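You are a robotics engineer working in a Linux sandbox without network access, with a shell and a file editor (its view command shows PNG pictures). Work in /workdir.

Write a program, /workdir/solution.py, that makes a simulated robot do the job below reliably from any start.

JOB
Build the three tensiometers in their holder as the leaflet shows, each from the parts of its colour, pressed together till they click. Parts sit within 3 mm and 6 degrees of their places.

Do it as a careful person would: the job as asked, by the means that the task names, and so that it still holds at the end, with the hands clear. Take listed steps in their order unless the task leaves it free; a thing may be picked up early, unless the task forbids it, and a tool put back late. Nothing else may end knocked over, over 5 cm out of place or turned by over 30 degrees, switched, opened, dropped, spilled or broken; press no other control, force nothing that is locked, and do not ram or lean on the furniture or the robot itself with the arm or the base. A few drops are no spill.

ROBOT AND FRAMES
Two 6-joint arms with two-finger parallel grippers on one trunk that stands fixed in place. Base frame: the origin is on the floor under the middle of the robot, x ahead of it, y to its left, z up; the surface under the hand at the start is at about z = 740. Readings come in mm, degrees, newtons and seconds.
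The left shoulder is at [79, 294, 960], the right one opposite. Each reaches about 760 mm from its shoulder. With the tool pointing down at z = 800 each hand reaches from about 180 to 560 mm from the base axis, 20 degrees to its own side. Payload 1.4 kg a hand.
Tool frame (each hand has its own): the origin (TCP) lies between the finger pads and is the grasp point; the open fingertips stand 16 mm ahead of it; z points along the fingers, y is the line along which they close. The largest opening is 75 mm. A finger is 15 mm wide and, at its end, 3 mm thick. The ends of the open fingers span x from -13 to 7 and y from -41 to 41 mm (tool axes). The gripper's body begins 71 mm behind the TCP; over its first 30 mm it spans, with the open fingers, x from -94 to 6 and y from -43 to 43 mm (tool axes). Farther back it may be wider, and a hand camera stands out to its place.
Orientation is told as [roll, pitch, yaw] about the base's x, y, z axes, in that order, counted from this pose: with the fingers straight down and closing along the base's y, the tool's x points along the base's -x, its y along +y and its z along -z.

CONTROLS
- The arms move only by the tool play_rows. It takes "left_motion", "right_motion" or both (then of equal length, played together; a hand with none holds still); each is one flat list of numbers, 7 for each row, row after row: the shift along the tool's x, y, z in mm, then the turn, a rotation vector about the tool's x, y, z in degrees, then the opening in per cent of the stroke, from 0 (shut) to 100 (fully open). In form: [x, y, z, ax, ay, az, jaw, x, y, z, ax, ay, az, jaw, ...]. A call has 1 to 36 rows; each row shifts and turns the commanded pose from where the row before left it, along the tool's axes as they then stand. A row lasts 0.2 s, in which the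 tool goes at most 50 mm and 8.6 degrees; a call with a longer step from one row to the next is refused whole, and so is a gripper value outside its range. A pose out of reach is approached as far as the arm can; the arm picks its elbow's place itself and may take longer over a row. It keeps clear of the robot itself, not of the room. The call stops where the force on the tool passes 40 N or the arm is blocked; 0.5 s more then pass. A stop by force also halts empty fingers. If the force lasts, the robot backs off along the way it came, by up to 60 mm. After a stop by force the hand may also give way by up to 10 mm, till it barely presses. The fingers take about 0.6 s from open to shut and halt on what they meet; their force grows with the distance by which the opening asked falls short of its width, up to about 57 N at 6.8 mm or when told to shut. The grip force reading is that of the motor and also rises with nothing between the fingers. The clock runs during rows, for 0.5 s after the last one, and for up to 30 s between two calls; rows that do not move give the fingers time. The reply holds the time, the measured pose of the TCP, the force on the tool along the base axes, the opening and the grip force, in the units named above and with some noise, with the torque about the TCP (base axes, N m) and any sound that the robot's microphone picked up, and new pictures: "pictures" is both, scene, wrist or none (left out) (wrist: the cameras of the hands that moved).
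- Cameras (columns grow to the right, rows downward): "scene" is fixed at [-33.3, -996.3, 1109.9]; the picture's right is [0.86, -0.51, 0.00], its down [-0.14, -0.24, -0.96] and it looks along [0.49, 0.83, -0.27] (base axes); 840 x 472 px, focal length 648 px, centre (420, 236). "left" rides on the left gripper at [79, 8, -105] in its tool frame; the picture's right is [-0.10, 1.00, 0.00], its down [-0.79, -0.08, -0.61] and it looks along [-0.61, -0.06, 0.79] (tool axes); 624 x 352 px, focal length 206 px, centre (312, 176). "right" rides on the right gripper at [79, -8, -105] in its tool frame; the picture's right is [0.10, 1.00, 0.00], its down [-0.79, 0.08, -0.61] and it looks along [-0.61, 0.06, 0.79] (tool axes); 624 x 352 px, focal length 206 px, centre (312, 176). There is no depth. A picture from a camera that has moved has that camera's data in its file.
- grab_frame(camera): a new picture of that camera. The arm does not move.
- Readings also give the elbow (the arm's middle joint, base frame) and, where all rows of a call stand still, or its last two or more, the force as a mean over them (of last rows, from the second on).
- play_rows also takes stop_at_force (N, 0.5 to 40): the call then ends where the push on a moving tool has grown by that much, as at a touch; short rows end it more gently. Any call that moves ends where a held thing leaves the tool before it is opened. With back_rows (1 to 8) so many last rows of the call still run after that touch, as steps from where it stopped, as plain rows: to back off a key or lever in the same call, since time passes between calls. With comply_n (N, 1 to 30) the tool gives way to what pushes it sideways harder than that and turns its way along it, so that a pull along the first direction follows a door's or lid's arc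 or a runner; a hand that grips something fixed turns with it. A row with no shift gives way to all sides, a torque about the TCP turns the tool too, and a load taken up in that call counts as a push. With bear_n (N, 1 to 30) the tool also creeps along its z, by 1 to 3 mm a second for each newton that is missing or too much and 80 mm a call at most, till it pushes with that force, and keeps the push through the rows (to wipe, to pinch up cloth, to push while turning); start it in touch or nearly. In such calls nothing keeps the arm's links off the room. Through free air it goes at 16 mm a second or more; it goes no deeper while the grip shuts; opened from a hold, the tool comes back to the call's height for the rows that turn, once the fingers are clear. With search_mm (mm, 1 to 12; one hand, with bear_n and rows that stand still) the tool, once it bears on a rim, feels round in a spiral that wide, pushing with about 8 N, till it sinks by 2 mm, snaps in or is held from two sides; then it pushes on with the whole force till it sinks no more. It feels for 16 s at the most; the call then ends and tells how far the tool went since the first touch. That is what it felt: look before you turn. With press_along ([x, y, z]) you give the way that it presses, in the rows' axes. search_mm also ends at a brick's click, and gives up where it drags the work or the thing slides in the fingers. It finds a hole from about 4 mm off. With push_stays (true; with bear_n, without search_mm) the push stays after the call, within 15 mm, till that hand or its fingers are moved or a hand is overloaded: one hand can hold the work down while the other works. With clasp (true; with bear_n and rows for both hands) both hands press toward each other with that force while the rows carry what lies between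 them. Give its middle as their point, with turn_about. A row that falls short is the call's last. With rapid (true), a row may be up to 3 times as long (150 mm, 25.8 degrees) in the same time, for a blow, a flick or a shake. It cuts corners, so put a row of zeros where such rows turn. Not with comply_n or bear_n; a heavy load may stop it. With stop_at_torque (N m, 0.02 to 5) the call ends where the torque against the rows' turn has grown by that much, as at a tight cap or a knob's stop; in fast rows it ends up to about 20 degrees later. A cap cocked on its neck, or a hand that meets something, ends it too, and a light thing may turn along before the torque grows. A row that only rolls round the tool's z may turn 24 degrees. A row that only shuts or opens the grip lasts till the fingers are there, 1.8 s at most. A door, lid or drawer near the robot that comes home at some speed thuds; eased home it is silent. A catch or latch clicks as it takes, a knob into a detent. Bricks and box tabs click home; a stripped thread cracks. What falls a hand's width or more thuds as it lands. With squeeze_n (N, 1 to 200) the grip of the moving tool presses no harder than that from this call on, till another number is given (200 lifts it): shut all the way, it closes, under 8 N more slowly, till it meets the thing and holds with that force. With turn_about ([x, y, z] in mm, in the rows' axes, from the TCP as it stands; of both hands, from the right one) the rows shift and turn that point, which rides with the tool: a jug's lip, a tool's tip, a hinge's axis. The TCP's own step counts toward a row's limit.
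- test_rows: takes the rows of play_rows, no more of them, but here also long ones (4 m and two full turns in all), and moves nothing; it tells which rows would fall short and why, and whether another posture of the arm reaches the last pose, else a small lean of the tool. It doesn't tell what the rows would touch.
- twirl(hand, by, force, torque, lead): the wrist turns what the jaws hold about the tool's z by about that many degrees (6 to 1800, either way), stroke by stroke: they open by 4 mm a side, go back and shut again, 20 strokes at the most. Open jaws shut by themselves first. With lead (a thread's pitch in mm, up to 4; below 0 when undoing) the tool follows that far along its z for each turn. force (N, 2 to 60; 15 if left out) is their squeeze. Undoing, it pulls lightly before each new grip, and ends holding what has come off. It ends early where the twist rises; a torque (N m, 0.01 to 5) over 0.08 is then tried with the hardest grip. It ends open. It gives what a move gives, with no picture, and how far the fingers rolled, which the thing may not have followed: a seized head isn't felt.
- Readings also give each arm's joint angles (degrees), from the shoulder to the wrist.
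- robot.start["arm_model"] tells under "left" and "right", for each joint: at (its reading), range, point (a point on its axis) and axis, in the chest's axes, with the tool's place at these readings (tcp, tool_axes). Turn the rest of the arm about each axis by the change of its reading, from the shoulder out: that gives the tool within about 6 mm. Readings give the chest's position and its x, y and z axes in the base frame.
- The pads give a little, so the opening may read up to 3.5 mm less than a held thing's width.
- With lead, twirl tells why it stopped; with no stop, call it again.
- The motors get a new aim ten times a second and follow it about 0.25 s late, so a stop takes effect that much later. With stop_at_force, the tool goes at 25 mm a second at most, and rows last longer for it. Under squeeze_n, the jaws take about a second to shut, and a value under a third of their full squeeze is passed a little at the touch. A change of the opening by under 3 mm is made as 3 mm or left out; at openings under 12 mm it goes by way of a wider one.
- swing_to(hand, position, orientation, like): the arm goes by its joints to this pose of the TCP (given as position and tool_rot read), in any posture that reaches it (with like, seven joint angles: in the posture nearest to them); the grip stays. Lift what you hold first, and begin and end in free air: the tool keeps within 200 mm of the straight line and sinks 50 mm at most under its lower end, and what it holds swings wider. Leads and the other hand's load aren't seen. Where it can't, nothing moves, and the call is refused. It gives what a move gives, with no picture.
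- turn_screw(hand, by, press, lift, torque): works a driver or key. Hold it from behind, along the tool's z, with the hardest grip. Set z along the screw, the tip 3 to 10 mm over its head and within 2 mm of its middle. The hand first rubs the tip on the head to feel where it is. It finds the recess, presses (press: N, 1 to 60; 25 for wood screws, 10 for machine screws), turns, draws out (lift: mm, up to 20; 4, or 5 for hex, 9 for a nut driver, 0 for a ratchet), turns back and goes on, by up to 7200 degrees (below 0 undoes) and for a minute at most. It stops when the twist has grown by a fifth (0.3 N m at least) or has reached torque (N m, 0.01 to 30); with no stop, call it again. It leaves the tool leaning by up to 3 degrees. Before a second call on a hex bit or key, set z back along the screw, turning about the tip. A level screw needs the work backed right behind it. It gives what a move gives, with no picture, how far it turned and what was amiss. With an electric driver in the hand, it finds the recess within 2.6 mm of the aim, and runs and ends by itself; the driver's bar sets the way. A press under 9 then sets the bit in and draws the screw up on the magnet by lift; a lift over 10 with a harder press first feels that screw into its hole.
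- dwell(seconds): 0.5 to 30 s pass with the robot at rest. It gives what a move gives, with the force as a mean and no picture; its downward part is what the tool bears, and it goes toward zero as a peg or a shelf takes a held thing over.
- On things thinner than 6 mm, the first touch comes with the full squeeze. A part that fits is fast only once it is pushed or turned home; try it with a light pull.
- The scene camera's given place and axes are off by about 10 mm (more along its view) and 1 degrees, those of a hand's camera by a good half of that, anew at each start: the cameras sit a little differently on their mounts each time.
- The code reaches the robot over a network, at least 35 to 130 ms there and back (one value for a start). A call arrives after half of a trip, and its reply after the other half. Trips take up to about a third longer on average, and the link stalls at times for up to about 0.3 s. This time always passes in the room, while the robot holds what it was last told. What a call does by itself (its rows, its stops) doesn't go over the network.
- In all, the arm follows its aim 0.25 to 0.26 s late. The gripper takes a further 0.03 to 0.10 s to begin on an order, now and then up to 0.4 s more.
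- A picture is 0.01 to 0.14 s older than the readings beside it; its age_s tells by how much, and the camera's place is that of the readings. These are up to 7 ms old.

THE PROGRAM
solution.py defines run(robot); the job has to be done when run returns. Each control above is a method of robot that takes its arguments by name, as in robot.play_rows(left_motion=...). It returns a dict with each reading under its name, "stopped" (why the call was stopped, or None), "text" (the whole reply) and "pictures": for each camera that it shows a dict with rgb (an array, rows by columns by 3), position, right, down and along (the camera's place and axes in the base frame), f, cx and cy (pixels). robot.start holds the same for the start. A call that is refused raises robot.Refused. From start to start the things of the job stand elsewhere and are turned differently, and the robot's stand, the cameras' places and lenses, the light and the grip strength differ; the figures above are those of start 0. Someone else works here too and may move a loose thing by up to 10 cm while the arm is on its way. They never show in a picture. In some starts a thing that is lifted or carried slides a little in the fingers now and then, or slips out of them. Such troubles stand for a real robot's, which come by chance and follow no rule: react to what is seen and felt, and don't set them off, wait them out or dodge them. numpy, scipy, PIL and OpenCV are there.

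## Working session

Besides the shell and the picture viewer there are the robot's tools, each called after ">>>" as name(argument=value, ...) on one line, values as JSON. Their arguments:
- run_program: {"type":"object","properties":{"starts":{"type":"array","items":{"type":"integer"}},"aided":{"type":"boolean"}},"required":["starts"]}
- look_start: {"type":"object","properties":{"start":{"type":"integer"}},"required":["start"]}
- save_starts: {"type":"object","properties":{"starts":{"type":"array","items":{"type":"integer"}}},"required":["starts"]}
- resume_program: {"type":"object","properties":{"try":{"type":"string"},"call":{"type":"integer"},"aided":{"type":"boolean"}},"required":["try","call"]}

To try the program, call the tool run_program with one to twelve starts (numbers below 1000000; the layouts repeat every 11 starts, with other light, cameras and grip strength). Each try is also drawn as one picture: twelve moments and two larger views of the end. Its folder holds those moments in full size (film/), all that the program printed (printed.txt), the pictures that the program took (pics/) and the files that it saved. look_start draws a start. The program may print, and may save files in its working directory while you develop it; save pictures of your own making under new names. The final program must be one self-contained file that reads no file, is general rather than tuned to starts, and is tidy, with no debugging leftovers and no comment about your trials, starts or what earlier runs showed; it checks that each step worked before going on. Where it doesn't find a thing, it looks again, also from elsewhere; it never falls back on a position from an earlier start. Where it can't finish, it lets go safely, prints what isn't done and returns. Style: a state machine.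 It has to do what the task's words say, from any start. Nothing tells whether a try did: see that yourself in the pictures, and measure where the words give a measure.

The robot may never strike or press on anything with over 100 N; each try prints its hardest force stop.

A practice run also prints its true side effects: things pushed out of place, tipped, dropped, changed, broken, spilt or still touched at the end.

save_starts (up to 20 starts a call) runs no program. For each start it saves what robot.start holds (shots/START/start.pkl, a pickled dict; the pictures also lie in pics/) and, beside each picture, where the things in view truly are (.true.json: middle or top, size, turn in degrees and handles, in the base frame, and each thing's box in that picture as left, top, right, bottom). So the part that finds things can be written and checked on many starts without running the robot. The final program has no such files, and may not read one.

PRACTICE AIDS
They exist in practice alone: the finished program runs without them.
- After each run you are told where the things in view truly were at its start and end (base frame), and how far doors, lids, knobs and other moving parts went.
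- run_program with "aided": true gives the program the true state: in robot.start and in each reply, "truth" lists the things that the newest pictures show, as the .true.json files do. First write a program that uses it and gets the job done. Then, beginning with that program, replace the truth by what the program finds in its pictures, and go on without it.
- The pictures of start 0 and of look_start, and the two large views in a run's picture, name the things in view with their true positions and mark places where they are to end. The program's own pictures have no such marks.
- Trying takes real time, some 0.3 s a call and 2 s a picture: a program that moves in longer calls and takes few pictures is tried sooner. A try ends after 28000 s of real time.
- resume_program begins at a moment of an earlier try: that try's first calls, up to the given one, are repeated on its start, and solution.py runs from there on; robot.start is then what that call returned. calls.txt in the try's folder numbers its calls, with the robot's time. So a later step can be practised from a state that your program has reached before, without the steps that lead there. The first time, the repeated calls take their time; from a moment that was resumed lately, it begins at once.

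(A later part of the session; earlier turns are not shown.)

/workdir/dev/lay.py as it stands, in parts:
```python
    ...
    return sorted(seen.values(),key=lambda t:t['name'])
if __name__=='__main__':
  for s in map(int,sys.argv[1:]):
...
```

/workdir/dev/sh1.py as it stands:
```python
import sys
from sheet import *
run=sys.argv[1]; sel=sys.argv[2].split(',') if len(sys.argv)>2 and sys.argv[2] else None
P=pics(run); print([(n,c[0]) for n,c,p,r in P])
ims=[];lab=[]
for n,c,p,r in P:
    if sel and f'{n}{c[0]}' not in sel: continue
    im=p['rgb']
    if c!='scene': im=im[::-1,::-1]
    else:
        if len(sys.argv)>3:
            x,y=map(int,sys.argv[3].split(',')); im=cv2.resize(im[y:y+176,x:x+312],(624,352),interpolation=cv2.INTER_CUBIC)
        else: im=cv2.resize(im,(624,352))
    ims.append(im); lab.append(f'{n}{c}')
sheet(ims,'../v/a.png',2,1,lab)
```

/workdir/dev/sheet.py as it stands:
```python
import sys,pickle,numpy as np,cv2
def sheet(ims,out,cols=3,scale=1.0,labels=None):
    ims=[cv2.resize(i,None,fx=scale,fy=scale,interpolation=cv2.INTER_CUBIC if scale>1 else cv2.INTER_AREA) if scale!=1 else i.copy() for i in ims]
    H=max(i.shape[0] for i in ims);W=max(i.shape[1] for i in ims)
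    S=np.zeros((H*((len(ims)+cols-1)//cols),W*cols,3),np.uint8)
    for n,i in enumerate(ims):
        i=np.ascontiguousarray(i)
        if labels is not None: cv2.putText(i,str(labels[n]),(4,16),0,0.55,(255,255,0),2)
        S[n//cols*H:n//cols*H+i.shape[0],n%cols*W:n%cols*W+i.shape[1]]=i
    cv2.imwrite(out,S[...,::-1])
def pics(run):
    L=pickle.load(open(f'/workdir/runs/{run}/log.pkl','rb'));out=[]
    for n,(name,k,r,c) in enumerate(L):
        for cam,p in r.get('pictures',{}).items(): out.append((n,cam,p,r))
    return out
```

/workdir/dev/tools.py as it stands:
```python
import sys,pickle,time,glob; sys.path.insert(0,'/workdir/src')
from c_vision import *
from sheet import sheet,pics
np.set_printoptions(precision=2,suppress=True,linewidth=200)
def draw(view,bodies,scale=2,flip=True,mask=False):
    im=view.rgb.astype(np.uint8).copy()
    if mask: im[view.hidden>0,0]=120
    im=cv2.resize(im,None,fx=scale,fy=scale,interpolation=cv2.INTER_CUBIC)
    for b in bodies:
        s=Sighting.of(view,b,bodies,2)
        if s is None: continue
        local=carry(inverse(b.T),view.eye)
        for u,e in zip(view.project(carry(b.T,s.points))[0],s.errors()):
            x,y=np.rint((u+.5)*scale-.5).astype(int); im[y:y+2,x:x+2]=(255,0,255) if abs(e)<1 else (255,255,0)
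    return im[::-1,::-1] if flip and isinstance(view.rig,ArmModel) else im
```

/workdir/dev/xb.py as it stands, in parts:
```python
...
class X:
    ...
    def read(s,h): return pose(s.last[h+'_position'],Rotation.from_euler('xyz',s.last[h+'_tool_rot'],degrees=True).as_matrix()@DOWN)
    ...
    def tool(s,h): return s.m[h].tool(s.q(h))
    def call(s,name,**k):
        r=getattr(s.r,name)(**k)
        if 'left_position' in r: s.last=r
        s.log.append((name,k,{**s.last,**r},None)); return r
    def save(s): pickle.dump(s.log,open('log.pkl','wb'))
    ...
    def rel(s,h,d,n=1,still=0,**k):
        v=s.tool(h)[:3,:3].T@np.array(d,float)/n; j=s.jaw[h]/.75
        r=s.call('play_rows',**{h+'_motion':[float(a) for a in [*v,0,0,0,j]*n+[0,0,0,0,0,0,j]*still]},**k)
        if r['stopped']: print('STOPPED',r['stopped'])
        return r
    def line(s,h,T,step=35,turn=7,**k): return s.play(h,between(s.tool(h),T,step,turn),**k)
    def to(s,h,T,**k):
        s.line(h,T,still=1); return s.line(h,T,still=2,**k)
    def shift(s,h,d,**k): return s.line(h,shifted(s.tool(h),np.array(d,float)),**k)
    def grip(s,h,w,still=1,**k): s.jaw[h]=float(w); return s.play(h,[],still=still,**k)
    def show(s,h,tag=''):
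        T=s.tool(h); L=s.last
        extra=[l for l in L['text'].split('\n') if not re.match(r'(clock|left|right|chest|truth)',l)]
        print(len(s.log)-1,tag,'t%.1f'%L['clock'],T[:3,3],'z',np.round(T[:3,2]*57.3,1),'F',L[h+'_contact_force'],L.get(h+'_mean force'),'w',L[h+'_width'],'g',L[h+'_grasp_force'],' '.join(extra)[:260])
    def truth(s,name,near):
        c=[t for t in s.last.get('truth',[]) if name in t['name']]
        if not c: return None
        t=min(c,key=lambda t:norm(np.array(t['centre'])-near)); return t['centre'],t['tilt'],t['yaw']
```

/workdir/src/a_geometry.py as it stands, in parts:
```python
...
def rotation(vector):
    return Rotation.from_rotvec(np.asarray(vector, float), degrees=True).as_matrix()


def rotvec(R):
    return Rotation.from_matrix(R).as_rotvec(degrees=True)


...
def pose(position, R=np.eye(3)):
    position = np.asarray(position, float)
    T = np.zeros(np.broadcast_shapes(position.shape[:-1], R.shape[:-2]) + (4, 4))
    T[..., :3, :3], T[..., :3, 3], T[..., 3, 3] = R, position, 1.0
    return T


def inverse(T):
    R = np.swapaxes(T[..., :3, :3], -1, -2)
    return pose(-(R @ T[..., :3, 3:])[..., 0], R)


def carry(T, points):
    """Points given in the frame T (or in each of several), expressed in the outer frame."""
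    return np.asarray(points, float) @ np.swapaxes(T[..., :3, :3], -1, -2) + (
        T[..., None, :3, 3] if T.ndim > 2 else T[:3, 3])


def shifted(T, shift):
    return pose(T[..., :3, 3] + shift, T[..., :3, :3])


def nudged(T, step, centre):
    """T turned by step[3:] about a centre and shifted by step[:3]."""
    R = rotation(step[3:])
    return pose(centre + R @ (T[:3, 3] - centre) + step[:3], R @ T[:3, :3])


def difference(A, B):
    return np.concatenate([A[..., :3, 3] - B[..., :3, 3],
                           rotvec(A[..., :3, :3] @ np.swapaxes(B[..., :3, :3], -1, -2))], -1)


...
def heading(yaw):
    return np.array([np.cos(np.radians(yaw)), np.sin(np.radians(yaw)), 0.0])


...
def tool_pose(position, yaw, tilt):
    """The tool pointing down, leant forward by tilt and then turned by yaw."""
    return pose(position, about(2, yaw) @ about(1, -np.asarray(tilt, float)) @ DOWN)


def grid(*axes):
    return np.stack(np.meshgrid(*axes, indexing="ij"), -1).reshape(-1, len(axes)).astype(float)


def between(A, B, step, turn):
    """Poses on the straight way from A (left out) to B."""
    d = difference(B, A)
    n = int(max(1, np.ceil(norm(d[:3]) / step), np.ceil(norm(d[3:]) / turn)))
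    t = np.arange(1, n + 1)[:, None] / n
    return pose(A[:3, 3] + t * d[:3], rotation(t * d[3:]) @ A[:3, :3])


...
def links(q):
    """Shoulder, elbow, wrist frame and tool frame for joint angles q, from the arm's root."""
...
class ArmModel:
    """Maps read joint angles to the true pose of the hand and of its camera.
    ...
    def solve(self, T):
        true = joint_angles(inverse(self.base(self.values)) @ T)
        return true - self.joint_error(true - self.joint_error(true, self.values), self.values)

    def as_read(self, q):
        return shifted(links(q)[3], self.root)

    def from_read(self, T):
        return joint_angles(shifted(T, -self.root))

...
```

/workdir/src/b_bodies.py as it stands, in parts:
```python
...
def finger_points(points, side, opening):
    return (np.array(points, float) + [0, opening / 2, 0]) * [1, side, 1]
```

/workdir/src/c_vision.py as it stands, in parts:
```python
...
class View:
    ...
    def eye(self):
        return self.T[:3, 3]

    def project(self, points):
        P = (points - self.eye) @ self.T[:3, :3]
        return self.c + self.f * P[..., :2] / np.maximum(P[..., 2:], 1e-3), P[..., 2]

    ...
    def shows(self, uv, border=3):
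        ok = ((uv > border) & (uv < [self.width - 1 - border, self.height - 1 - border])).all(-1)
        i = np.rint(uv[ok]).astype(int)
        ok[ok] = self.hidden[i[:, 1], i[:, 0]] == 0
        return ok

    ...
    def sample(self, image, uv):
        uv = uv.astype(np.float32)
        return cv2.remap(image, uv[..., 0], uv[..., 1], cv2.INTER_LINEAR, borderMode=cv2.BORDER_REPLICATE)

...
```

```bash
cd /workdir; cat >> dev/xb.py <<'E'
    def press(s,h,depth,K=(400,400,400,13,13,13),gain=.7,dF=3,top=36):
        m=s.m[h]; j=s.jaw[h]/.75; K=np.array(K)/57.3
        C=s.read(h); ref=shifted(C,[0,0,-depth]); q0=m.from_read(ref)
        J=difference(links(q0+np.eye(6)*1e-3)[3],links(q0)[3])/1e-3; trim=np.zeros(6)
        def go(F):
            nonlocal C
            N=m.as_read(q0-(J[:,2]*57.3e-3*F)/K+trim); rows=[]
            for T in between(C,N,5,1.5): D=inverse(C)@T; rows+=[*D[:3,3],*rotvec(D[:3,:3]),j]; C=T
            r=s.call('play_rows',**{h+'_motion':[float(a) for a in rows+[0,0,0,0,0,0,j]*2]})
            e=difference(s.read(h),ref)
            print(len(s.log)-1,F,'e',e,np.round(r[h+'_mean force']),r[h+'_ft_torque'],r.get('heard') or '',r['stopped'] or '')
            return r,e
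        for F in range(0,top,dF):
            r,e=go(F); e[2]=0; trim-=gain*np.linalg.solve(J.T,e)
            if r.get('heard') or r['stopped']: break
        full=trim.copy()
        for k in (.5,0): trim=full*k; go(F*k)
E
cat > solution.py <<'E'
import sys; sys.path.insert(0,'/workdir/dev')
from xb import *
def run(robot):
    x=X(robot); h='left'
    try:
        x.shift(h,[1.5,-.5,-10],still=2)
        x.press(h,4)
        x.grip(h,0,still=2,pictures='both'); print(x.truth('shaft',x.tool(h)[:3,3]))
        x.grip(h,45,still=4,pictures='both'); x.show(h,'open'); print(x.truth('shaft',x.tool(h)[:3,3]))
    finally: x.save()
E
```

```text
(no output)
```

>>> resume_program(try="009_start3", call=35, aided=true)

```text
start 3: the program ran to its end; ended at 71 s after 12 calls; force stops 0; side effects: none; picture: runs/011_start3/film.png
truly, at the start (base frame, mm): ceramic cup middle [345.0, 353.0, 778.0], turned 119.0 degrees; drip collar middle [324.0, 111.0, 746.0], turned -93.0 degrees; ceramic cup middle [484.0, 236.0, 790.0], turned 36.0 degrees; drip collar middle [364.0, -73.0, 746.0], turned -48.0 degrees; ceramic cup middle [473.0, -153.0, 790.0], turned -166.0 degrees; drip collar middle [410.0, -274.0, 746.0], turned 68.0 degrees; shaft middle [423.0, -23.0, 751.0], turned 155.0 degrees; sight tube middle [314.0, -366.0, 753.0], turned -142.0 degrees; vacuum gauge middle [352.0, -170.0, 757.0], turned 142.0 degrees; shaft middle [536.0, 251.0, 807.0], turned -87.0 degrees; sight tube middle [302.0, -442.0, 753.0], turned -150.0 degrees; vacuum gauge middle [572.0, -344.0, 757.0], turned -161.0 degrees; shaft middle [531.0, 333.0, 827.0], turned -87.0 degrees; sight tube middle [593.0, -193.0, 753.0], turned 101.0 degrees; vacuum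 gauge middle [437.0, -406.0, 769.0], turned 143.0 degrees; cup rack middle [491.0, 249.0, 757.0], turned -87.0 degrees
truly, at the end (base frame, mm): ceramic cup middle [515.0, -15.0, 790.0], turned 74.0 degrees; drip collar middle [324.0, 111.0, 746.0], turned -93.0 degrees; ceramic cup middle [484.0, 236.0, 790.0], turned 36.0 degrees; drip collar middle [364.0, -73.0, 746.0], turned -48.0 degrees; ceramic cup middle [473.0, -153.0, 790.0], turned -166.0 degrees; drip collar middle [410.0, -274.0, 746.0], turned 68.0 degrees; shaft middle [423.0, -23.0, 751.0], turned 155.0 degrees; sight tube middle [314.0, -366.0, 753.0], turned -142.0 degrees; vacuum gauge middle [352.0, -170.0, 757.0], turned 142.0 degrees; shaft middle [515.0, -15.0, 873.0], turned -112.0 degrees; sight tube middle [302.0, -442.0, 753.0], turned -150.0 degrees; vacuum gauge middle [572.0, -344.0, 757.0], turned -161.0 degrees; shaft middle [531.0, 333.0, 827.0], turned -87.0 degrees; sight tube middle [593.0, -193.0, 753.0], turned 101.0 degrees; vacuum gauge middle [437.0, -406.0, 769.0], turned 143.0 degrees; cup rack middle [491.0, 249.0, 757.0], turned -87.0 degrees
2 0 e [-0.2  0.  -0.2  0.   0.1 -0.1] [ 0. -1.  1.] [0.03, 0.02, 0.0]  
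3 3 e [-1.2  0.8 -2.5  0.3  0.5 -0.1] [-4.  2.  1.] [0.0, -0.09, 0.01]  
4 6 e [-1.6  0.1 -3.4  0.2  0.2 -0.2] [-0.  0.  5.] [-0.05, -0.03, 0.02]  
5 9 e [-1.7  0.9 -4.5  0.3  0.5  0. ] [-3.  2.  7.] [-0.03, -0.03, -0.04]  
6 12 e [-1.3  1.3 -5.6  0.3  0.5  0. ] [ 1. -1. 12.] [0.05, 0.14, 0.04]  
7 15 e [-2.6  1.5 -7.3  0.5  0.7  0.1] [-1.  0. 14.] [0.05, 0.09, -0.04]  
8 18 e [-3.   2.8 -9.4  0.5  0.7  0. ] [-1.  0. 17.] [0.17, 0.19, 0.06] snap 
9 9.0 e [-1.2  0.5 -5.8  0.2  0.3 -0.1] [ 1. -1. 10.] [0.14, 0.19, 0.03]  
10 0 e [ 0.2 -1.3 -1.   0.1  0.2 -0.3] [-3.  2. -2.] [-0.06, -0.03, 0.0]  
([516.0, -15.0, 875.0], 0, -112.0)
12 open t70.8 [517.  -16.5 881.1] z [ 33.1 -23.4 -40.5] F [1.4, -1.5, 0.3] [1.36, -0.85, 0.0] w 44.7 g 0.0 
([515.0, -15.0, 873.0], 0, -112.0)
```

```bash
cd /workdir/dev; cat > k2.py <<'E'
from xb import *
np.set_printoptions(precision=2)
L=pickle.load(open('../runs/%s/log.pkl'%sys.argv[1],'rb'));h=sys.argv[2];m=ArmModel(h);a0,a1=int(sys.argv[3]),int(sys.argv[4])
def read(r): return pose(r[h+'_position'],Rotation.from_euler('xyz',r[h+'_tool_rot'],degrees=True).as_matrix()@DOWN)
C=read(L[a0][2]);q0=m.from_read(read(L[a0+1][2]))
for n in range(a0+1,a1+1):
    a,k,r,_=L[n]
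    for row in np.reshape(k[h+'_motion'],(-1,7)): C=C@pose(row[:3],rotation(row[3:6]))
    q=m.from_read(read(r));qc=m.from_read(C)
    J=difference(links(q+np.eye(6)*1e-3)[3],links(q)[3])/1e-3
    J[:,:3]*=57.3e-3
    W=np.r_[r.get(h+'_mean force',r[h+'_contact_force']),r[h+'_ft_torque']]
    print(n,'servo',(q-qc)[:5],'hidden',(q0-q)[:5],'tau',(J@W)[:5])
print(q)
E
python k2.py 011_start3 left 1 10
```

```text
2 servo [ 0.02  0.04 -0.07  0.14 -0.11] hidden [0. 0. 0. 0. 0.] tau [-0.16 -0.8  -0.75 -0.33 -0.04]
3 servo [ 0.04  0.   -0.35 -1.27 -0.24] hidden [-0.01 -0.18  0.04 -0.36 -0.  ] tau [-0.16 -0.39  0.68  0.59 -0.02]
4 servo [-0.03 -0.29 -0.26 -3.22 -0.35] hidden [ 0.09 -0.11 -0.48  0.38 -0.02] tau [ 0.01 -2.69 -1.89 -0.73 -0.02]
5 servo [-0.02 -0.48 -0.54 -4.54 -0.38] hidden [ 0.03 -0.24 -0.35  0.09 -0.11] tau [-0.13 -3.49 -1.75 -0.4  -0.1 ]
6 servo [ 0.02 -0.65 -0.78 -5.99 -0.44] hidden [-0.02 -0.35 -0.43  0.28 -0.1 ] tau [ 0.   -6.22 -4.55 -1.69 -0.05]
7 servo [-0.04 -0.94 -0.81 -7.34 -0.37] hidden [ 0.07 -0.34 -0.74  0.38 -0.24] tau [-0.1  -7.13 -4.79 -1.65 -0.11]
8 servo [ 0.04 -1.3  -0.64 -8.77 -0.49] hidden [-0.05 -0.35 -1.17  0.72 -0.08] tau [-0.28 -8.95 -5.95 -1.96 -0.11]
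9 servo [-0.01 -0.57 -0.36 -4.17 -0.29] hidden [ 0.04 -0.37 -0.56  0.63 -0.06] tau [-0.06 -5.39 -3.93 -1.41 -0.04]
10 servo [-0.05  0.38 -0.52  0.34 -0.21] hidden [ 0.07 -0.35  0.44 -0.2   0.09] tau [-0.17  1.11  1.57  0.87 -0.07]
[-34.15  36.66  87.37   9.91  -2.39   1.15]
```

```bash
cd /workdir; cat > solution.py <<'E'
import sys; sys.path.insert(0,'/workdir/dev')
from xb import *
def at(point,local,yaw,tilt):
    T=tool_pose([0,0,0],yaw,tilt); return shifted(T,np.array(point,float)-T[:3,:3]@local)
def run(robot):
    x=X(robot); h='left'
    try:
        x.shift(h,[-40,28,40])
        x.jaw[h]=62
        L=np.array([3.5,0,12.5]); G=at([324,111,746.5],L,-35,48)
        x.line(h,shifted(G,[0,0,150])); x.line(h,shifted(G,[0,0,30])); x.to(h,G,pictures='both'); x.show(h,'at')
        for sq in (4,8,15,30,200,10):
            x.grip(h,0,still=3,squeeze_n=sq); x.show(h,'sq%d'%sq)
        x.shift(h,[0,0,200],still=2,pictures='both'); x.show(h,'lift'); print(x.truth('collar',x.tool(h)[:3,3]))
        P=at([515.1,-14.7,940],L,-35,48)
        x.to(h,P,pictures='both'); print(x.truth('collar',x.tool(h)[:3,3]))
        x.line(h,shifted(P,[0,0,-35]),step=5,still=2,pictures='both'); x.show(h,'on'); print(x.truth('collar',x.tool(h)[:3,3]))
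        x.line(h,at([515.1,-14.7,875],L,-35,57),step=5,still=2,pictures='both'); x.show(h,'tilt'); print(x.truth('collar',x.tool(h)[:3,3]))
        x.grip(h,55,still=3,pictures='both',squeeze_n=200); x.show(h,'open'); print(x.truth('collar',x.tool(h)[:3,3]))
        x.shift(h,[-60,42,20],still=2,pictures='both'); print(x.truth('collar',x.tool(h)[:3,3]),x.truth('shaft',x.tool(h)[:3,3]))
        x.line(h,tool_pose([380,330,1000],0,30))
        h='right'; x.jaw[h]=45
        G=at([593,-193,752.85]+heading(101)*(26-28),np.array([-9,0,4.]),101,-20); print(carry(G,np.array(FINGER_TIP))[:,2].min())
        x.line(h,shifted(G,[0,0,130])); x.line(h,shifted(G,[0,0,30])); x.to(h,G,pictures='both'); x.show(h,'at')
        x.grip(h,0); x.show(h,'shut')
        x.shift(h,[0,0,130],still=2,pictures='both'); print(x.truth('tube',x.tool(h)[:3,3]))
        x.line(h,tool_pose([450,-180,1000],25,70))
        P=at([515.1,-14.7,928+26+6],np.array([-9,0,4.]),32,70)
        x.line(h,shifted(P,[0,0,30])); x.to(h,P,pictures='both');  x.show(h,'over'); print(x.truth('tube',x.tool(h)[:3,3]),x.truth('shaft',x.tool(h)[:3,3]))
    finally: x.save()
E
```

```text
(no output)
```

>>> resume_program(try="011_start3", call=47, aided=true)

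```text
start 3: the program crashed; ended at 103 s after 19 calls; force stops 0; side effects: none; picture: runs/012_start3/film.png
truly, at the start (base frame, mm): ceramic cup middle [345.0, 353.0, 778.0], turned 119.0 degrees; drip collar middle [324.0, 111.0, 746.0], turned -93.0 degrees; ceramic cup middle [484.0, 236.0, 790.0], turned 36.0 degrees; drip collar middle [364.0, -73.0, 746.0], turned -48.0 degrees; ceramic cup middle [473.0, -153.0, 790.0], turned -166.0 degrees; drip collar middle [410.0, -274.0, 746.0], turned 68.0 degrees; shaft middle [423.0, -23.0, 751.0], turned 155.0 degrees; sight tube middle [314.0, -366.0, 753.0], turned -142.0 degrees; vacuum gauge middle [352.0, -170.0, 757.0], turned 142.0 degrees; shaft middle [536.0, 251.0, 807.0], turned -87.0 degrees; sight tube middle [302.0, -442.0, 753.0], turned -150.0 degrees; vacuum gauge middle [572.0, -344.0, 757.0], turned -161.0 degrees; shaft middle [531.0, 333.0, 827.0], turned -87.0 degrees; sight tube middle [593.0, -193.0, 753.0], turned 101.0 degrees; vacuum gauge middle [437.0, -406.0, 769.0], turned 143.0 degrees; cup rack middle [491.0, 249.0, 757.0], turned -87.0 degrees
truly, at the end (base frame, mm): ceramic cup middle [515.0, -15.0, 790.0], turned 74.0 degrees; drip collar middle [515.0, -15.0, 842.0], turned -93.0 degrees; ceramic cup middle [484.0, 236.0, 790.0], turned 36.0 degrees; drip collar middle [364.0, -73.0, 746.0], turned -48.0 degrees; ceramic cup middle [473.0, -153.0, 790.0], turned -166.0 degrees; drip collar middle [410.0, -274.0, 746.0], turned 68.0 degrees; shaft middle [423.0, -23.0, 751.0], turned 155.0 degrees; sight tube middle [314.0, -366.0, 753.0], turned -142.0 degrees; vacuum gauge middle [352.0, -170.0, 757.0], turned 142.0 degrees; shaft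 middle [515.0, -15.0, 873.0], turned -112.0 degrees; sight tube middle [302.0, -442.0, 753.0], turned -150.0 degrees; vacuum gauge middle [572.0, -344.0, 757.0], turned -161.0 degrees; shaft middle [531.0, 333.0, 827.0], turned -87.0 degrees; sight tube middle [593.0, -193.0, 753.0], turned 101.0 degrees; vacuum gauge middle [437.0, -406.0, 769.0], turned 143.0 degrees; cup rack middle [491.0, 249.0, 757.0], turned -87.0 degrees
5 at t77.0 [317.8 116.  757.4] z [ 34.7 -24.4 -38.6] F [-3.4, 2.7, 2.2] [-3.93, 2.81, 2.15] w 61.7 g 0.1 
6 sq4 t79.8 [318.8 115.4 757.1] z [ 35.  -24.3 -38.3] F [-3.0, 1.4, 7.1] [-2.37, 1.75, 4.81] w 40.4 g 4.2 
7 sq8 t81.4 [318.9 114.9 757.1] z [ 35.  -24.5 -38.2] F [-2.4, 0.3, 5.3] [-1.98, 1.17, 4.76] w 38.8 g 10.4 
8 sq15 t82.6 [318.8 114.9 757.2] z [ 34.9 -24.3 -38.4] F [-0.2, -0.7, 2.9] [-0.72, 0.03, 1.81] w 38.1 g 12.7 
9 sq30 t83.7 [318.5 114.1 757.2] z [ 34.9 -24.5 -38.3] F [-2.5, 2.6, -0.4] [-0.41, 0.46, 2.55] w 35.5 g 27.2 
10 sq200 t84.9 [318.8 114.4 757.2] z [ 34.9 -24.3 -38.4] F [-1.0, 1.1, 3.1] [-1.69, 1.28, 1.78] w 32.3 g 53.7 
11 sq10 t86.2 [318.8 114.4 757.2] z [ 34.9 -24.3 -38.4] F [-0.1, -0.8, 4.3] [-1.11, 0.66, 1.94] w 38.0 g 12.3 
12 lift t88.4 [318.  115.9 955.3] z [ 34.7 -24.2 -38.7] F [-0.1, 0.5, -1.0] [0.2, -0.04, -1.92] w 38.0 g 12.7 
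([323.0, 113.0, 945.0], 0, -93.0)
([513.0, -15.0, 940.0], 0, -93.0)
15 on t94.1 [509.7 -10.9 917.2] z [ 34.9 -24.5 -38.3] F [0.2, 0.1, 1.0] [-0.01, -0.18, 1.68] w 41.2 g 13.9 
([515.0, -15.0, 908.0], 1, -93.0)
16 tilt t97.0 [509.5 -10.4 886.3] z [ 39.5 -27.5 -31. ] F [-1.8, -0.6, 3.6] [-0.74, 0.54, 4.06] w 41.2 g 10.9 
([516.0, -15.0, 879.0], 8, -93.0)
17 open t98.3 [509.2 -10.4 885.9] z [ 39.6 -27.6 -31. ] F [-1.2, 1.3, 1.8] [-0.76, 0.46, 2.75] w 55.3 g 0.0 
([515.0, -15.0, 842.0], 0, -93.0)
([515.0, -15.0, 842.0], 0, -93.0) ([515.0, -15.0, 873.0], 0, -112.0)
742.4629409232159
Traceback (most recent call last):
  File "solution.py", line 24, in run
    x.line(h,shifted(G,[0,0,130])); x.line(h,shifted(G,[0,0,30])); x.to(h,G,pictures='both'); x.show(h,'at')
    ~~~~~~^^^^^^^^^^^^^^^^^^^^^^^^
  File "/workdir/dev/xb.py", line 39, in line
    def line(s,h,T,step=35,turn=7,**k): return s.play(h,between(s.tool(h),T,step,turn),**k)
                                               ~~~~~~^^^^^^^^^^^^^^^^^^^^^^^^^^^^^^^^^^^^^^
  File "/workdir/dev/xb.py", line 25, in play
    q=m.solve(T); assert joint_room(q)>-2,(q,T[:3,3])
                         ^^^^^^^^^^^^^^^^
AssertionError: (array([ 16.4,  66.4,  23.8,  94.8, -15.2, -60.9]), array([ 534.7, -242.8,  906. ]))
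```

```bash
cd /workdir; R=$(ls runs | tail -1); head -9 runs/$R/printed.txt | cut -c1-130; cd dev; python sh1.py $R 0l | cut -c1-300
```

```text
5 at t77.0 [317.8 116.  757.4] z [ 34.7 -24.4 -38.6] F [-3.4, 2.7, 2.2] [-3.93, 2.81, 2.15] w 61.7 g 0.1 
6 sq4 t79.8 [318.8 115.4 757.1] z [ 35.  -24.3 -38.3] F [-3.0, 1.4, 7.1] [-2.37, 1.75, 4.81] w 40.4 g 4.2 
7 sq8 t81.4 [318.9 114.9 757.1] z [ 35.  -24.5 -38.2] F [-2.4, 0.3, 5.3] [-1.98, 1.17, 4.76] w 38.8 g 10.4 
8 sq15 t82.6 [318.8 114.9 757.2] z [ 34.9 -24.3 -38.4] F [-0.2, -0.7, 2.9] [-0.72, 0.03, 1.81] w 38.1 g 12.7 
9 sq30 t83.7 [318.5 114.1 757.2] z [ 34.9 -24.5 -38.3] F [-2.5, 2.6, -0.4] [-0.41, 0.46, 2.55] w 35.5 g 27.2 
10 sq200 t84.9 [318.8 114.4 757.2] z [ 34.9 -24.3 -38.4] F [-1.0, 1.1, 3.1] [-1.69, 1.28, 1.78] w 32.3 g 53.7 
11 sq10 t86.2 [318.8 114.4 757.2] z [ 34.9 -24.3 -38.4] F [-0.1, -0.8, 4.3] [-1.11, 0.66, 1.94] w 38.0 g 12.3 
12 lift t88.4 [318.  115.9 955.3] z [ 34.7 -24.2 -38.7] F [-0.1, 0.5, -1.0] [0.2, -0.04, -1.92] w 38.0 g 12.7 
([323.0, 113.0, 945.0], 0, -93.0)
[(0, 's'), (0, 'l'), (5, 's'), (5, 'l'), (12, 's'), (12, 'l'), (14, 's'), (14, 'l'), (15, 's'), (15, 'l'), (16, 's'), (16, 'l'), (17, 's'), (17, 'l'), (18, 's'), (18, 'l')]
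```

```bash
cd /workdir/dev; python sh1.py 012_start3 5l,12l,14l,15l,16l,18l >/dev/null
```

```text
(no output)
```

View /workdir/v/a.png

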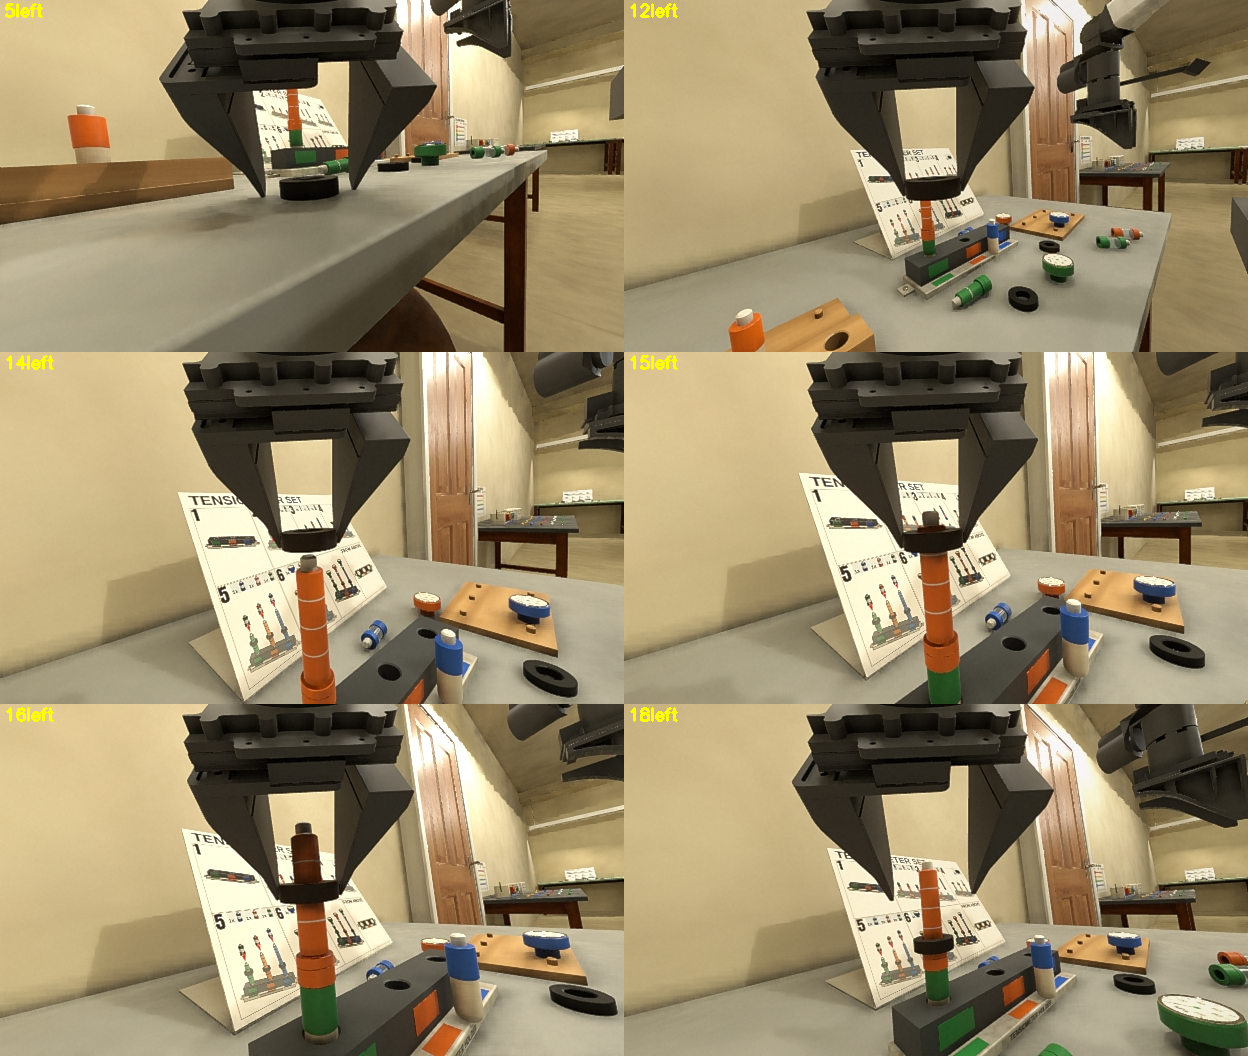

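```bash
cd /workdir; cat > solution.py <<'E'
import sys; sys.path.insert(0,'/workdir/dev')
from xb import *
def at(point,local,yaw,tilt):
    T=tool_pose([0,0,0],yaw,tilt); return shifted(T,np.array(point,float)-T[:3,:3]@local)
def run(robot):
    x=X(robot)
    try:
        h='right'; x.jaw[h]=45; L=np.array([-6,0,4.5])
        G=at([593,-193,752.85]+heading(101)*(26-28),L,101,-12); print(carry(G,np.array(FINGER_TIP))[:,2].min(),x.m[h].solve(G))
        x.line(h,tool_pose([500,-250,860],50,0))
        x.line(h,shifted(G,[0,0,60])); x.line(h,shifted(G,[0,0,30])); x.to(h,G,pictures='both'); x.show(h,'at')
        x.grip(h,0); x.show(h,'shut')
        x.shift(h,[0,0,70],still=2,pictures='both'); print(x.truth('tube',x.tool(h)[:3,3]))
        x.line(h,tool_pose([500,-250,880],40,10))
        x.line(h,tool_pose([450,-180,1000],25,70))
        P=at([515.1,-14.7,928+26+6],L,32,78)
        x.line(h,shifted(P,[0,0,30])); x.to(h,P,pictures='both');  x.show(h,'over'); print(x.truth('tube',x.tool(h)[:3,3]),x.truth('shaft',x.tool(h)[:3,3]),x.q(h))
        t=x.truth('tube',x.tool(h)[:3,3])[0]
        x.rel(h,[515-t[0],-14.7-t[1],0],still=2); x.rel(h,[0,0,928+28-7-t[2]],4,still=2)
        x.press(h,3)
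        x.grip(h,0,still=2,pictures='both'); print(x.truth('tube',x.tool(h)[:3,3]))
        x.grip(h,45,still=3); x.shift(h,[-50,-30,10],still=2,pictures='both');print(x.truth('tube',x.tool(h)[:3,3]))
        x.line(h,tool_pose([380,-200,950],25,45))
        L=np.array([0,0,6.]); G=at([352,-170,765],L,25,45); x.jaw[h]=70
        x.line(h,shifted(G,[0,0,40])); x.to(h,G,pictures='both'); x.grip(h,0); x.show(h,'shut')
        x.shift(h,[0,0,240],still=2,pictures='both')
        P=at([515.1,-14.7,973.5+25+6],L,32,45)
        x.line(h,shifted(P,[0,0,15])); x.to(h,P,pictures='both'); t=x.truth('gauge',x.tool(h)[:3,3]); print(t,x.q(h)); t=t[0]
        x.rel(h,[515-t[0],-14.7-t[1],0],still=2); x.rel(h,[0,0,973.5+17-7-t[2]],4,still=2)
        x.press(h,3)
        x.grip(h,0,still=2,pictures='both'); print(x.truth('gauge',x.tool(h)[:3,3]))
        x.grip(h,70,still=3); x.shift(h,[-50,-30,20],still=2,pictures='both');print(x.truth('gauge',x.tool(h)[:3,3]))
    finally: x.save()
E
```

```text
(no output)
```

>>> resume_program(try="012_start3", call=66, aided=true)

```text
start 3: the program crashed; ended at 105 s after 1 calls; force stops 0; side effects: none; picture: runs/013_start3/film.png
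truly, at the start (base frame, mm): ceramic cup middle [345.0, 353.0, 778.0], turned 119.0 degrees; drip collar middle [324.0, 111.0, 746.0], turned -93.0 degrees; ceramic cup middle [484.0, 236.0, 790.0], turned 36.0 degrees; drip collar middle [364.0, -73.0, 746.0], turned -48.0 degrees; ceramic cup middle [473.0, -153.0, 790.0], turned -166.0 degrees; drip collar middle [410.0, -274.0, 746.0], turned 68.0 degrees; shaft middle [423.0, -23.0, 751.0], turned 155.0 degrees; sight tube middle [314.0, -366.0, 753.0], turned -142.0 degrees; vacuum gauge middle [352.0, -170.0, 757.0], turned 142.0 degrees; shaft middle [536.0, 251.0, 807.0], turned -87.0 degrees; sight tube middle [302.0, -442.0, 753.0], turned -150.0 degrees; vacuum gauge middle [572.0, -344.0, 757.0], turned -161.0 degrees; shaft middle [531.0, 333.0, 827.0], turned -87.0 degrees; sight tube middle [593.0, -193.0, 753.0], turned 101.0 degrees; vacuum gauge middle [437.0, -406.0, 769.0], turned 143.0 degrees; cup rack middle [491.0, 249.0, 757.0], turned -87.0 degrees
truly, at the end (base frame, mm): ceramic cup middle [515.0, -15.0, 790.0], turned 74.0 degrees; drip collar middle [515.0, -15.0, 842.0], turned -93.0 degrees; ceramic cup middle [484.0, 236.0, 790.0], turned 36.0 degrees; drip collar middle [364.0, -73.0, 746.0], turned -48.0 degrees; ceramic cup middle [473.0, -153.0, 790.0], turned -166.0 degrees; drip collar middle [410.0, -274.0, 746.0], turned 68.0 degrees; shaft middle [423.0, -23.0, 751.0], turned 155.0 degrees; vacuum gauge middle [352.0, -170.0, 757.0], turned 142.0 degrees; shaft middle [515.0, -15.0, 873.0], turned -112.0 degrees; sight tube middle [302.0, -442.0, 753.0], turned -150.0 degrees; vacuum gauge middle [572.0, -344.0, 757.0], turned -161.0 degrees; shaft middle [531.0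, 333.0, 827.0], turned -87.0 degrees; sight tube middle [593.0, -193.0, 753.0], turned 101.0 degrees; vacuum gauge middle [437.0, -406.0, 769.0], turned 143.0 degrees; peg board middle [482.0, -445.0, 750.0], turned -86.0 degrees; leaflet middle [761.0, -187.0, 873.0], turned -81.0 degrees
741.5181379152342 [ 18.1   nan   nan   nan   nan -79.6]
Traceback (most recent call last):
  File "solution.py", line 11, in run
    x.line(h,shifted(G,[0,0,60])); x.line(h,shifted(G,[0,0,30])); x.to(h,G,pictures='both'); x.show(h,'at')
    ~~~~~~^^^^^^^^^^^^^^^^^^^^^^^
  File "/workdir/dev/xb.py", line 39, in line
    def line(s,h,T,step=35,turn=7,**k): return s.play(h,between(s.tool(h),T,step,turn),**k)
                                               ~~~~~~^^^^^^^^^^^^^^^^^^^^^^^^^^^^^^^^^^^^^^
  File "/workdir/dev/xb.py", line 25, in play
    q=m.solve(T); assert joint_room(q)>-2,(q,T[:3,3])
                         ^^^^^^^^^^^^^^^^
AssertionError: (array([ 15.6,   nan,   nan,   nan,   nan, -62.9]), array([ 558.5, -218.7,  834.7]))
```

```bash
cd /workdir; R=$(ls runs | tail -1); head -n -14 runs/$R/printed.txt | cut -c1-130; cd dev; python sh1.py $R 0l | cut -c1-300
```

```text
741.5181379152342 [ 18.1   nan   nan   nan   nan -79.6]
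Traceback (most recent call last):
[]Traceback (most recent call last):
  File "/workdir/dev/sh1.py", line 15, in <module>
    sheet(ims,'../v/a.png',2,1,lab)
    ~~~~~^^^^^^^^^^^^^^^^^^^^^^^^^^
  File "/workdir/dev/sheet.py", line 4, in sheet
    H=max(i.shape[0] for i in ims);W=max(i.shape[1] for i in ims)
ValueError: max() iterable argument is empty
```

```bash
cd /workdir; cat > solution.py <<'E'
import sys; sys.path.insert(0,'/workdir/dev')
from xb import *
def at(point,local,yaw,tilt):
    T=tool_pose([0,0,0],yaw,tilt); return shifted(T,np.array(point,float)-T[:3,:3]@local)
def run(robot):
    x=X(robot)
    try:
        h='right'; x.jaw[h]=34; L=np.array([-3,0,9.]); c=[593,-193,752.85]+heading(101)*(27-28)
        G=at(c,L,101,-15); G=nudged(G,np.r_[0,0,0,-20*heading(101)],c); print(carry(G,np.vstack([finger_points(FINGER_TIP,s,34) for s in (1,-1)]))[:,2].min(),x.m[h].solve(G))
        x.line(h,tool_pose([500,-250,860],50,0))
        x.line(h,G@pose([0,0,-60])); x.line(h,G@pose([0,0,-30])); x.to(h,G,pictures='both'); x.show(h,'at')
        x.grip(h,0); x.show(h,'shut')
        x.shift(h,[-20,0,70],still=2,pictures='both'); print(x.truth('tube',x.tool(h)[:3,3]))
        x.line(h,tool_pose([500,-250,880],40,10))
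        x.line(h,tool_pose([450,-180,1000],25,70))
        P=at([515.1,-14.7,928+26+6],L,32,75)
        x.line(h,shifted(P,[0,0,30])); x.to(h,P,pictures='both');  x.show(h,'over'); print(x.truth('tube',x.tool(h)[:3,3]),x.truth('shaft',x.tool(h)[:3,3]),x.q(h))
        t=x.truth('tube',x.tool(h)[:3,3])[0]
        x.rel(h,[515-t[0],-14.7-t[1],0],still=2); x.rel(h,[0,0,928+28-7-t[2]],4,still=2)
        x.press(h,3,gain=0)
        x.grip(h,0,still=2,pictures='both'); print(x.truth('tube',x.tool(h)[:3,3]))
        x.grip(h,45,still=3); x.shift(h,[-50,-30,10],still=2,pictures='both');print(x.truth('tube',x.tool(h)[:3,3]))
        x.line(h,tool_pose([380,-200,950],25,45))
        L=np.array([0,0,6.]); G=at([352,-170,765],L,25,45); x.jaw[h]=70
        x.line(h,shifted(G,[0,0,40])); x.to(h,G,pictures='both'); x.grip(h,0); x.show(h,'shut')
        x.shift(h,[0,0,240],still=2,pictures='both')
        P=at([515.1,-14.7,973.5+25+6],L,32,45)
        x.line(h,shifted(P,[0,0,15])); x.to(h,P,pictures='both'); t=x.truth('gauge',x.tool(h)[:3,3]); print(t,x.q(h)); t=t[0]
        x.rel(h,[515-t[0],-14.7-t[1],0],still=2); x.rel(h,[0,0,973.5+17-7-t[2]],4,still=2)
        x.press(h,3,gain=0)
        x.grip(h,0,still=2,pictures='both'); print(x.truth('gauge',x.tool(h)[:3,3]))
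        x.grip(h,70,still=3); x.shift(h,[-50,-30,20],still=2,pictures='both');print(x.truth('gauge',x.tool(h)[:3,3]))
    finally: x.save()
E
```

```text
(no output)
```

>>> resume_program(try="012_start3", call=66, aided=true)

```text
start 3: the program crashed; ended at 121 s after 13 calls; force stops 1, the hardest at 40 N; side effects: none; picture: runs/014_start3/film.png
truly, at the start (base frame, mm): ceramic cup middle [345.0, 353.0, 778.0], turned 119.0 degrees; drip collar middle [324.0, 111.0, 746.0], turned -93.0 degrees; ceramic cup middle [484.0, 236.0, 790.0], turned 36.0 degrees; drip collar middle [364.0, -73.0, 746.0], turned -48.0 degrees; ceramic cup middle [473.0, -153.0, 790.0], turned -166.0 degrees; drip collar middle [410.0, -274.0, 746.0], turned 68.0 degrees; shaft middle [423.0, -23.0, 751.0], turned 155.0 degrees; sight tube middle [314.0, -366.0, 753.0], turned -142.0 degrees; vacuum gauge middle [352.0, -170.0, 757.0], turned 142.0 degrees; shaft middle [536.0, 251.0, 807.0], turned -87.0 degrees; sight tube middle [302.0, -442.0, 753.0], turned -150.0 degrees; vacuum gauge middle [572.0, -344.0, 757.0], turned -161.0 degrees; shaft middle [531.0, 333.0, 827.0], turned -87.0 degrees; sight tube middle [593.0, -193.0, 753.0], turned 101.0 degrees; vacuum gauge middle [437.0, -406.0, 769.0], turned 143.0 degrees; cup rack middle [491.0, 249.0, 757.0], turned -87.0 degrees
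truly, at the end (base frame, mm): ceramic cup middle [515.0, -15.0, 790.0], turned 74.0 degrees; drip collar middle [515.0, -15.0, 842.0], turned -93.0 degrees; ceramic cup middle [484.0, 236.0, 790.0], turned 36.0 degrees; drip collar middle [364.0, -73.0, 746.0], turned -48.0 degrees; ceramic cup middle [473.0, -153.0, 790.0], turned -166.0 degrees; drip collar middle [410.0, -274.0, 746.0], turned 68.0 degrees; shaft middle [423.0, -23.0, 751.0], turned 155.0 degrees; sight tube middle [314.0, -366.0, 753.0], turned -142.0 degrees; vacuum gauge middle [352.0, -170.0, 757.0], turned 142.0 degrees; shaft middle [515.0, -15.0, 873.0], turned -112.0 degrees; sight tube middle [302.0, -442.0, 753.0], turned -150.0 degrees; vacuum gauge middle [572.0, -344.0, 757.0], turned -161.0 degrees; shaft middle [531.0, 333.0, 827.0], turned -87.0 degrees; sight tube middle [612.0, -247.0, 753.0], turned -168.0 degrees; vacuum gauge middle [437.0, -406.0, 769.0], turned 143.0 degrees; cup rack middle [491.0, 249.0, 757.0], turned -87.0 degrees
738.931574399026 [ 20.4  61.   70.2  31.8 -16.9 -77.6]
5 at t109.8 [ 594.4 -193.7  770.7] z [ 22.5 -10.9 -51.5] F [-6.2, 0.8, 29.1] [-5.16, 1.31, 28.7] w 33.9 g 0.0 
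STOPPED stopped in row 1 (right hand): the force on the tool passed its limit at 40 N (the readings are from after the stop); the commanded pose is now the measured one
6 shut t110.8 [ 587.  -195.   770.4] z [ 20.6 -11.6 -52.2] F [-5.5, -1.1, 5.6] [-7.65, 0.91, 30.56] w 3.9 g 0.1 stops so far: 1, the hardest at 40 N stopped in row 1 (right hand): the force on the tool passed its limit at 40 N (the readings are from after the stop); the commanded pose is now the measured one
([612.0, -247.0, 753.0], 90, -168.0)
12 over t121.0 [507.4 -19.4 959.3] z [ 47.   29.2 -14.9] F [0.0, 0.2, 1.3] [-0.08, 0.21, 1.33] w 0.0 g 43.4 stops so far: 1, the hardest at 40 N
([612.0, -247.0, 753.0], 90, -168.0) ([515.0, -15.0, 873.0], 0, -112.0) [ 31.4  18.2 121.2 -34.4   1.5   3.1]
Traceback (most recent call last):
  File "solution.py", line 19, in run
    x.rel(h,[515-t[0],-14.7-t[1],0],still=2); x.rel(h,[0,0,928+28-7-t[2]],4,still=2)
    ~~~~~^^^^^^^^^^^^^^^^^^^^^^^^^^^^^^^^^^^
  File "/workdir/dev/xb.py", line 36, in rel
    r=s.call('play_rows',**{h+'_motion':[float(a) for a in [*v,0,0,0,j]*n+[0,0,0,0,0,0,j]*still]},**k)
  File "/workdir/dev/xb.py", line 18, in call
    r=getattr(s.r,name)(**k)
Refused: row 1 steps farther than a row can; nothing moved
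```

```bash
cd /workdir; R=$(ls runs | tail -1); head -n -14 runs/$R/printed.txt | cut -c1-130; cd dev; python sh1.py $R 0l 2>&1| cut -c1-300|head -1
```

```text
738.931574399026 [ 20.4  61.   70.2  31.8 -16.9 -77.6]
5 at t109.8 [ 594.4 -193.7  770.7] z [ 22.5 -10.9 -51.5] F [-6.2, 0.8, 29.1] [-5.16, 1.31, 28.7] w 33.9 g 0.0 
STOPPED stopped in row 1 (right hand): the force on the tool passed its limit at 40 N (the readings are from after the stop); the 
6 shut t110.8 [ 587.  -195.   770.4] z [ 20.6 -11.6 -52.2] F [-5.5, -1.1, 5.6] [-7.65, 0.91, 30.56] w 3.9 g 0.1 stops so far: 1, t
([612.0, -247.0, 753.0], 90, -168.0)
12 over t121.0 [507.4 -19.4 959.3] z [ 47.   29.2 -14.9] F [0.0, 0.2, 1.3] [-0.08, 0.21, 1.33] w 0.0 g 43.4 stops so far: 1, the h
([612.0, -247.0, 753.0], 90, -168.0) ([515.0, -15.0, 873.0], 0, -112.0) [ 31.4  18.2 121.2 -34.4   1.5   3.1]
Traceback (most recent call last):
[(5, 's'), (5, 'r'), (7, 's'), (7, 'r'), (12, 's'), (12, 'r')]
```

```bash
cd /workdir/dev; cat > m1.py <<'E'
from tools import *
V,B,H,rigs,est=pickle.load(open('E1.pkl','rb'))
def ortho(v,z,x0,x1,y0,y1,res,T=np.eye(4)):
    xs=np.arange(x1,x0,-res);ys=np.arange(y1,y0,-res)
    P=carry(T,grid(xs,ys,[z])); uv,d=v.project(P); ok=(v.shows(uv)&(d>0)).reshape(len(xs),len(ys))
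    im=v.sample(v.rgb,uv.reshape(len(xs),len(ys),2)); im[~ok]=np.nan; return im
if __name__=='__main__':
    ims=np.array([ortho(v,740,100,1150,-1000,750,2.) for v in V])
    m=np.nan_to_num(np.nanmedian(ims,0)).astype(np.uint8)
    for x in range(200,1150,100): cv2.line(m,(0,int((1150-x)/2)),(12,int((1150-x)/2)),(255,0,0)); cv2.putText(m,str(x),(14,int((1150-x)/2)+4),0,.35,(255,0,0))
    for y in range(-900,750,100): cv2.line(m,(int((750-y)/2),0),(int((750-y)/2),10),(255,0,0)); cv2.putText(m,str(y),(int((750-y)/2)-12,22),0,.35,(255,0,0))
    cv2.imwrite('../v/a.png',m[...,::-1])
    for i,v in enumerate(V): print(i,v.rig.hand[0],v.eye.round(),end='; ')
E
python m1.py 2>/dev/null
```

```text
0 r [ 212. -412. 1079.]; 1 l [ 234.  236. 1102.]; 2 r [ 317. -308. 1037.]; 3 r [ 344. -359. 1038.]; 4 r [ 329. -253. 1036.]; 5 r [ 321. -321. 1037.]; 6 r [ 344. -184. 1037.]; 7 r [ 401. -227. 1039.]; 8 r [ 457. -220. 1040.]; 9 r [ 393. -147.  993.]; 10 r [ 419. -134.  944.]; 11 r [ 401. -144.  888.]; 12 r [365. -88. 889.]; 13 r [ 420. -185.  890.]; 14 r [ 406. -143.  910.]; 15 r [ 419. -135.  927.]; 16 r [ 472. -141.  942.]; 17 r [ 508. -190.  967.]; 18 r [ 506. -190. 1012.]; 19 r [ 487.  -90. 1015.]; 20 r [ 370. -220. 1039.]; 21 r [ 272. -192.  936.]; 22 r [ 272. -191.  907.]; 23 r [ 230. -200.  873.]; 24 r [ 272. -191.  956.]; 25 r [ 326. -281.  908.]; 26 r [ 327. -281.  888.]; 27 r [ 232. -345.  936.]; 28 r [ 232. -345.  903.]; 29 r [ 240. -382.  900.]; 30 r [ 236. -488.  903.]; 31 r [ 317. -408. 1006.]; 32 r [ 434. -351.  913.]; 33 r [ 424. -349.  882.]; 34 r [ 419. -522. 1059.]; 35 r [ 269. -457. 1077.]; 36 l [ 315.  251. 1069.]; 37 l [ 338.  307. 1070.]; 38 l [ 324.  160. 1065.]; 39 l [ 329.  144. 1038.]; 40 l [457.  56. 911.]; 41 l [347.  44. 970.]; 42 l [377.  90. 885.]; 43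 l [402.  38. 856.]; 44 l [377.  90. 965.]; 45 l [ 286.  243. 1023.]; 46 l [315. 264. 918.]; 47 l [341. 274. 857.]; 48 l [332. 291. 929.]; 49 l [ 296.  301. 1061.]; 50 l [261. 340. 981.]; 51 l [218. 332. 902.]; 52 l [ 244.  243. 1079.]; 
```

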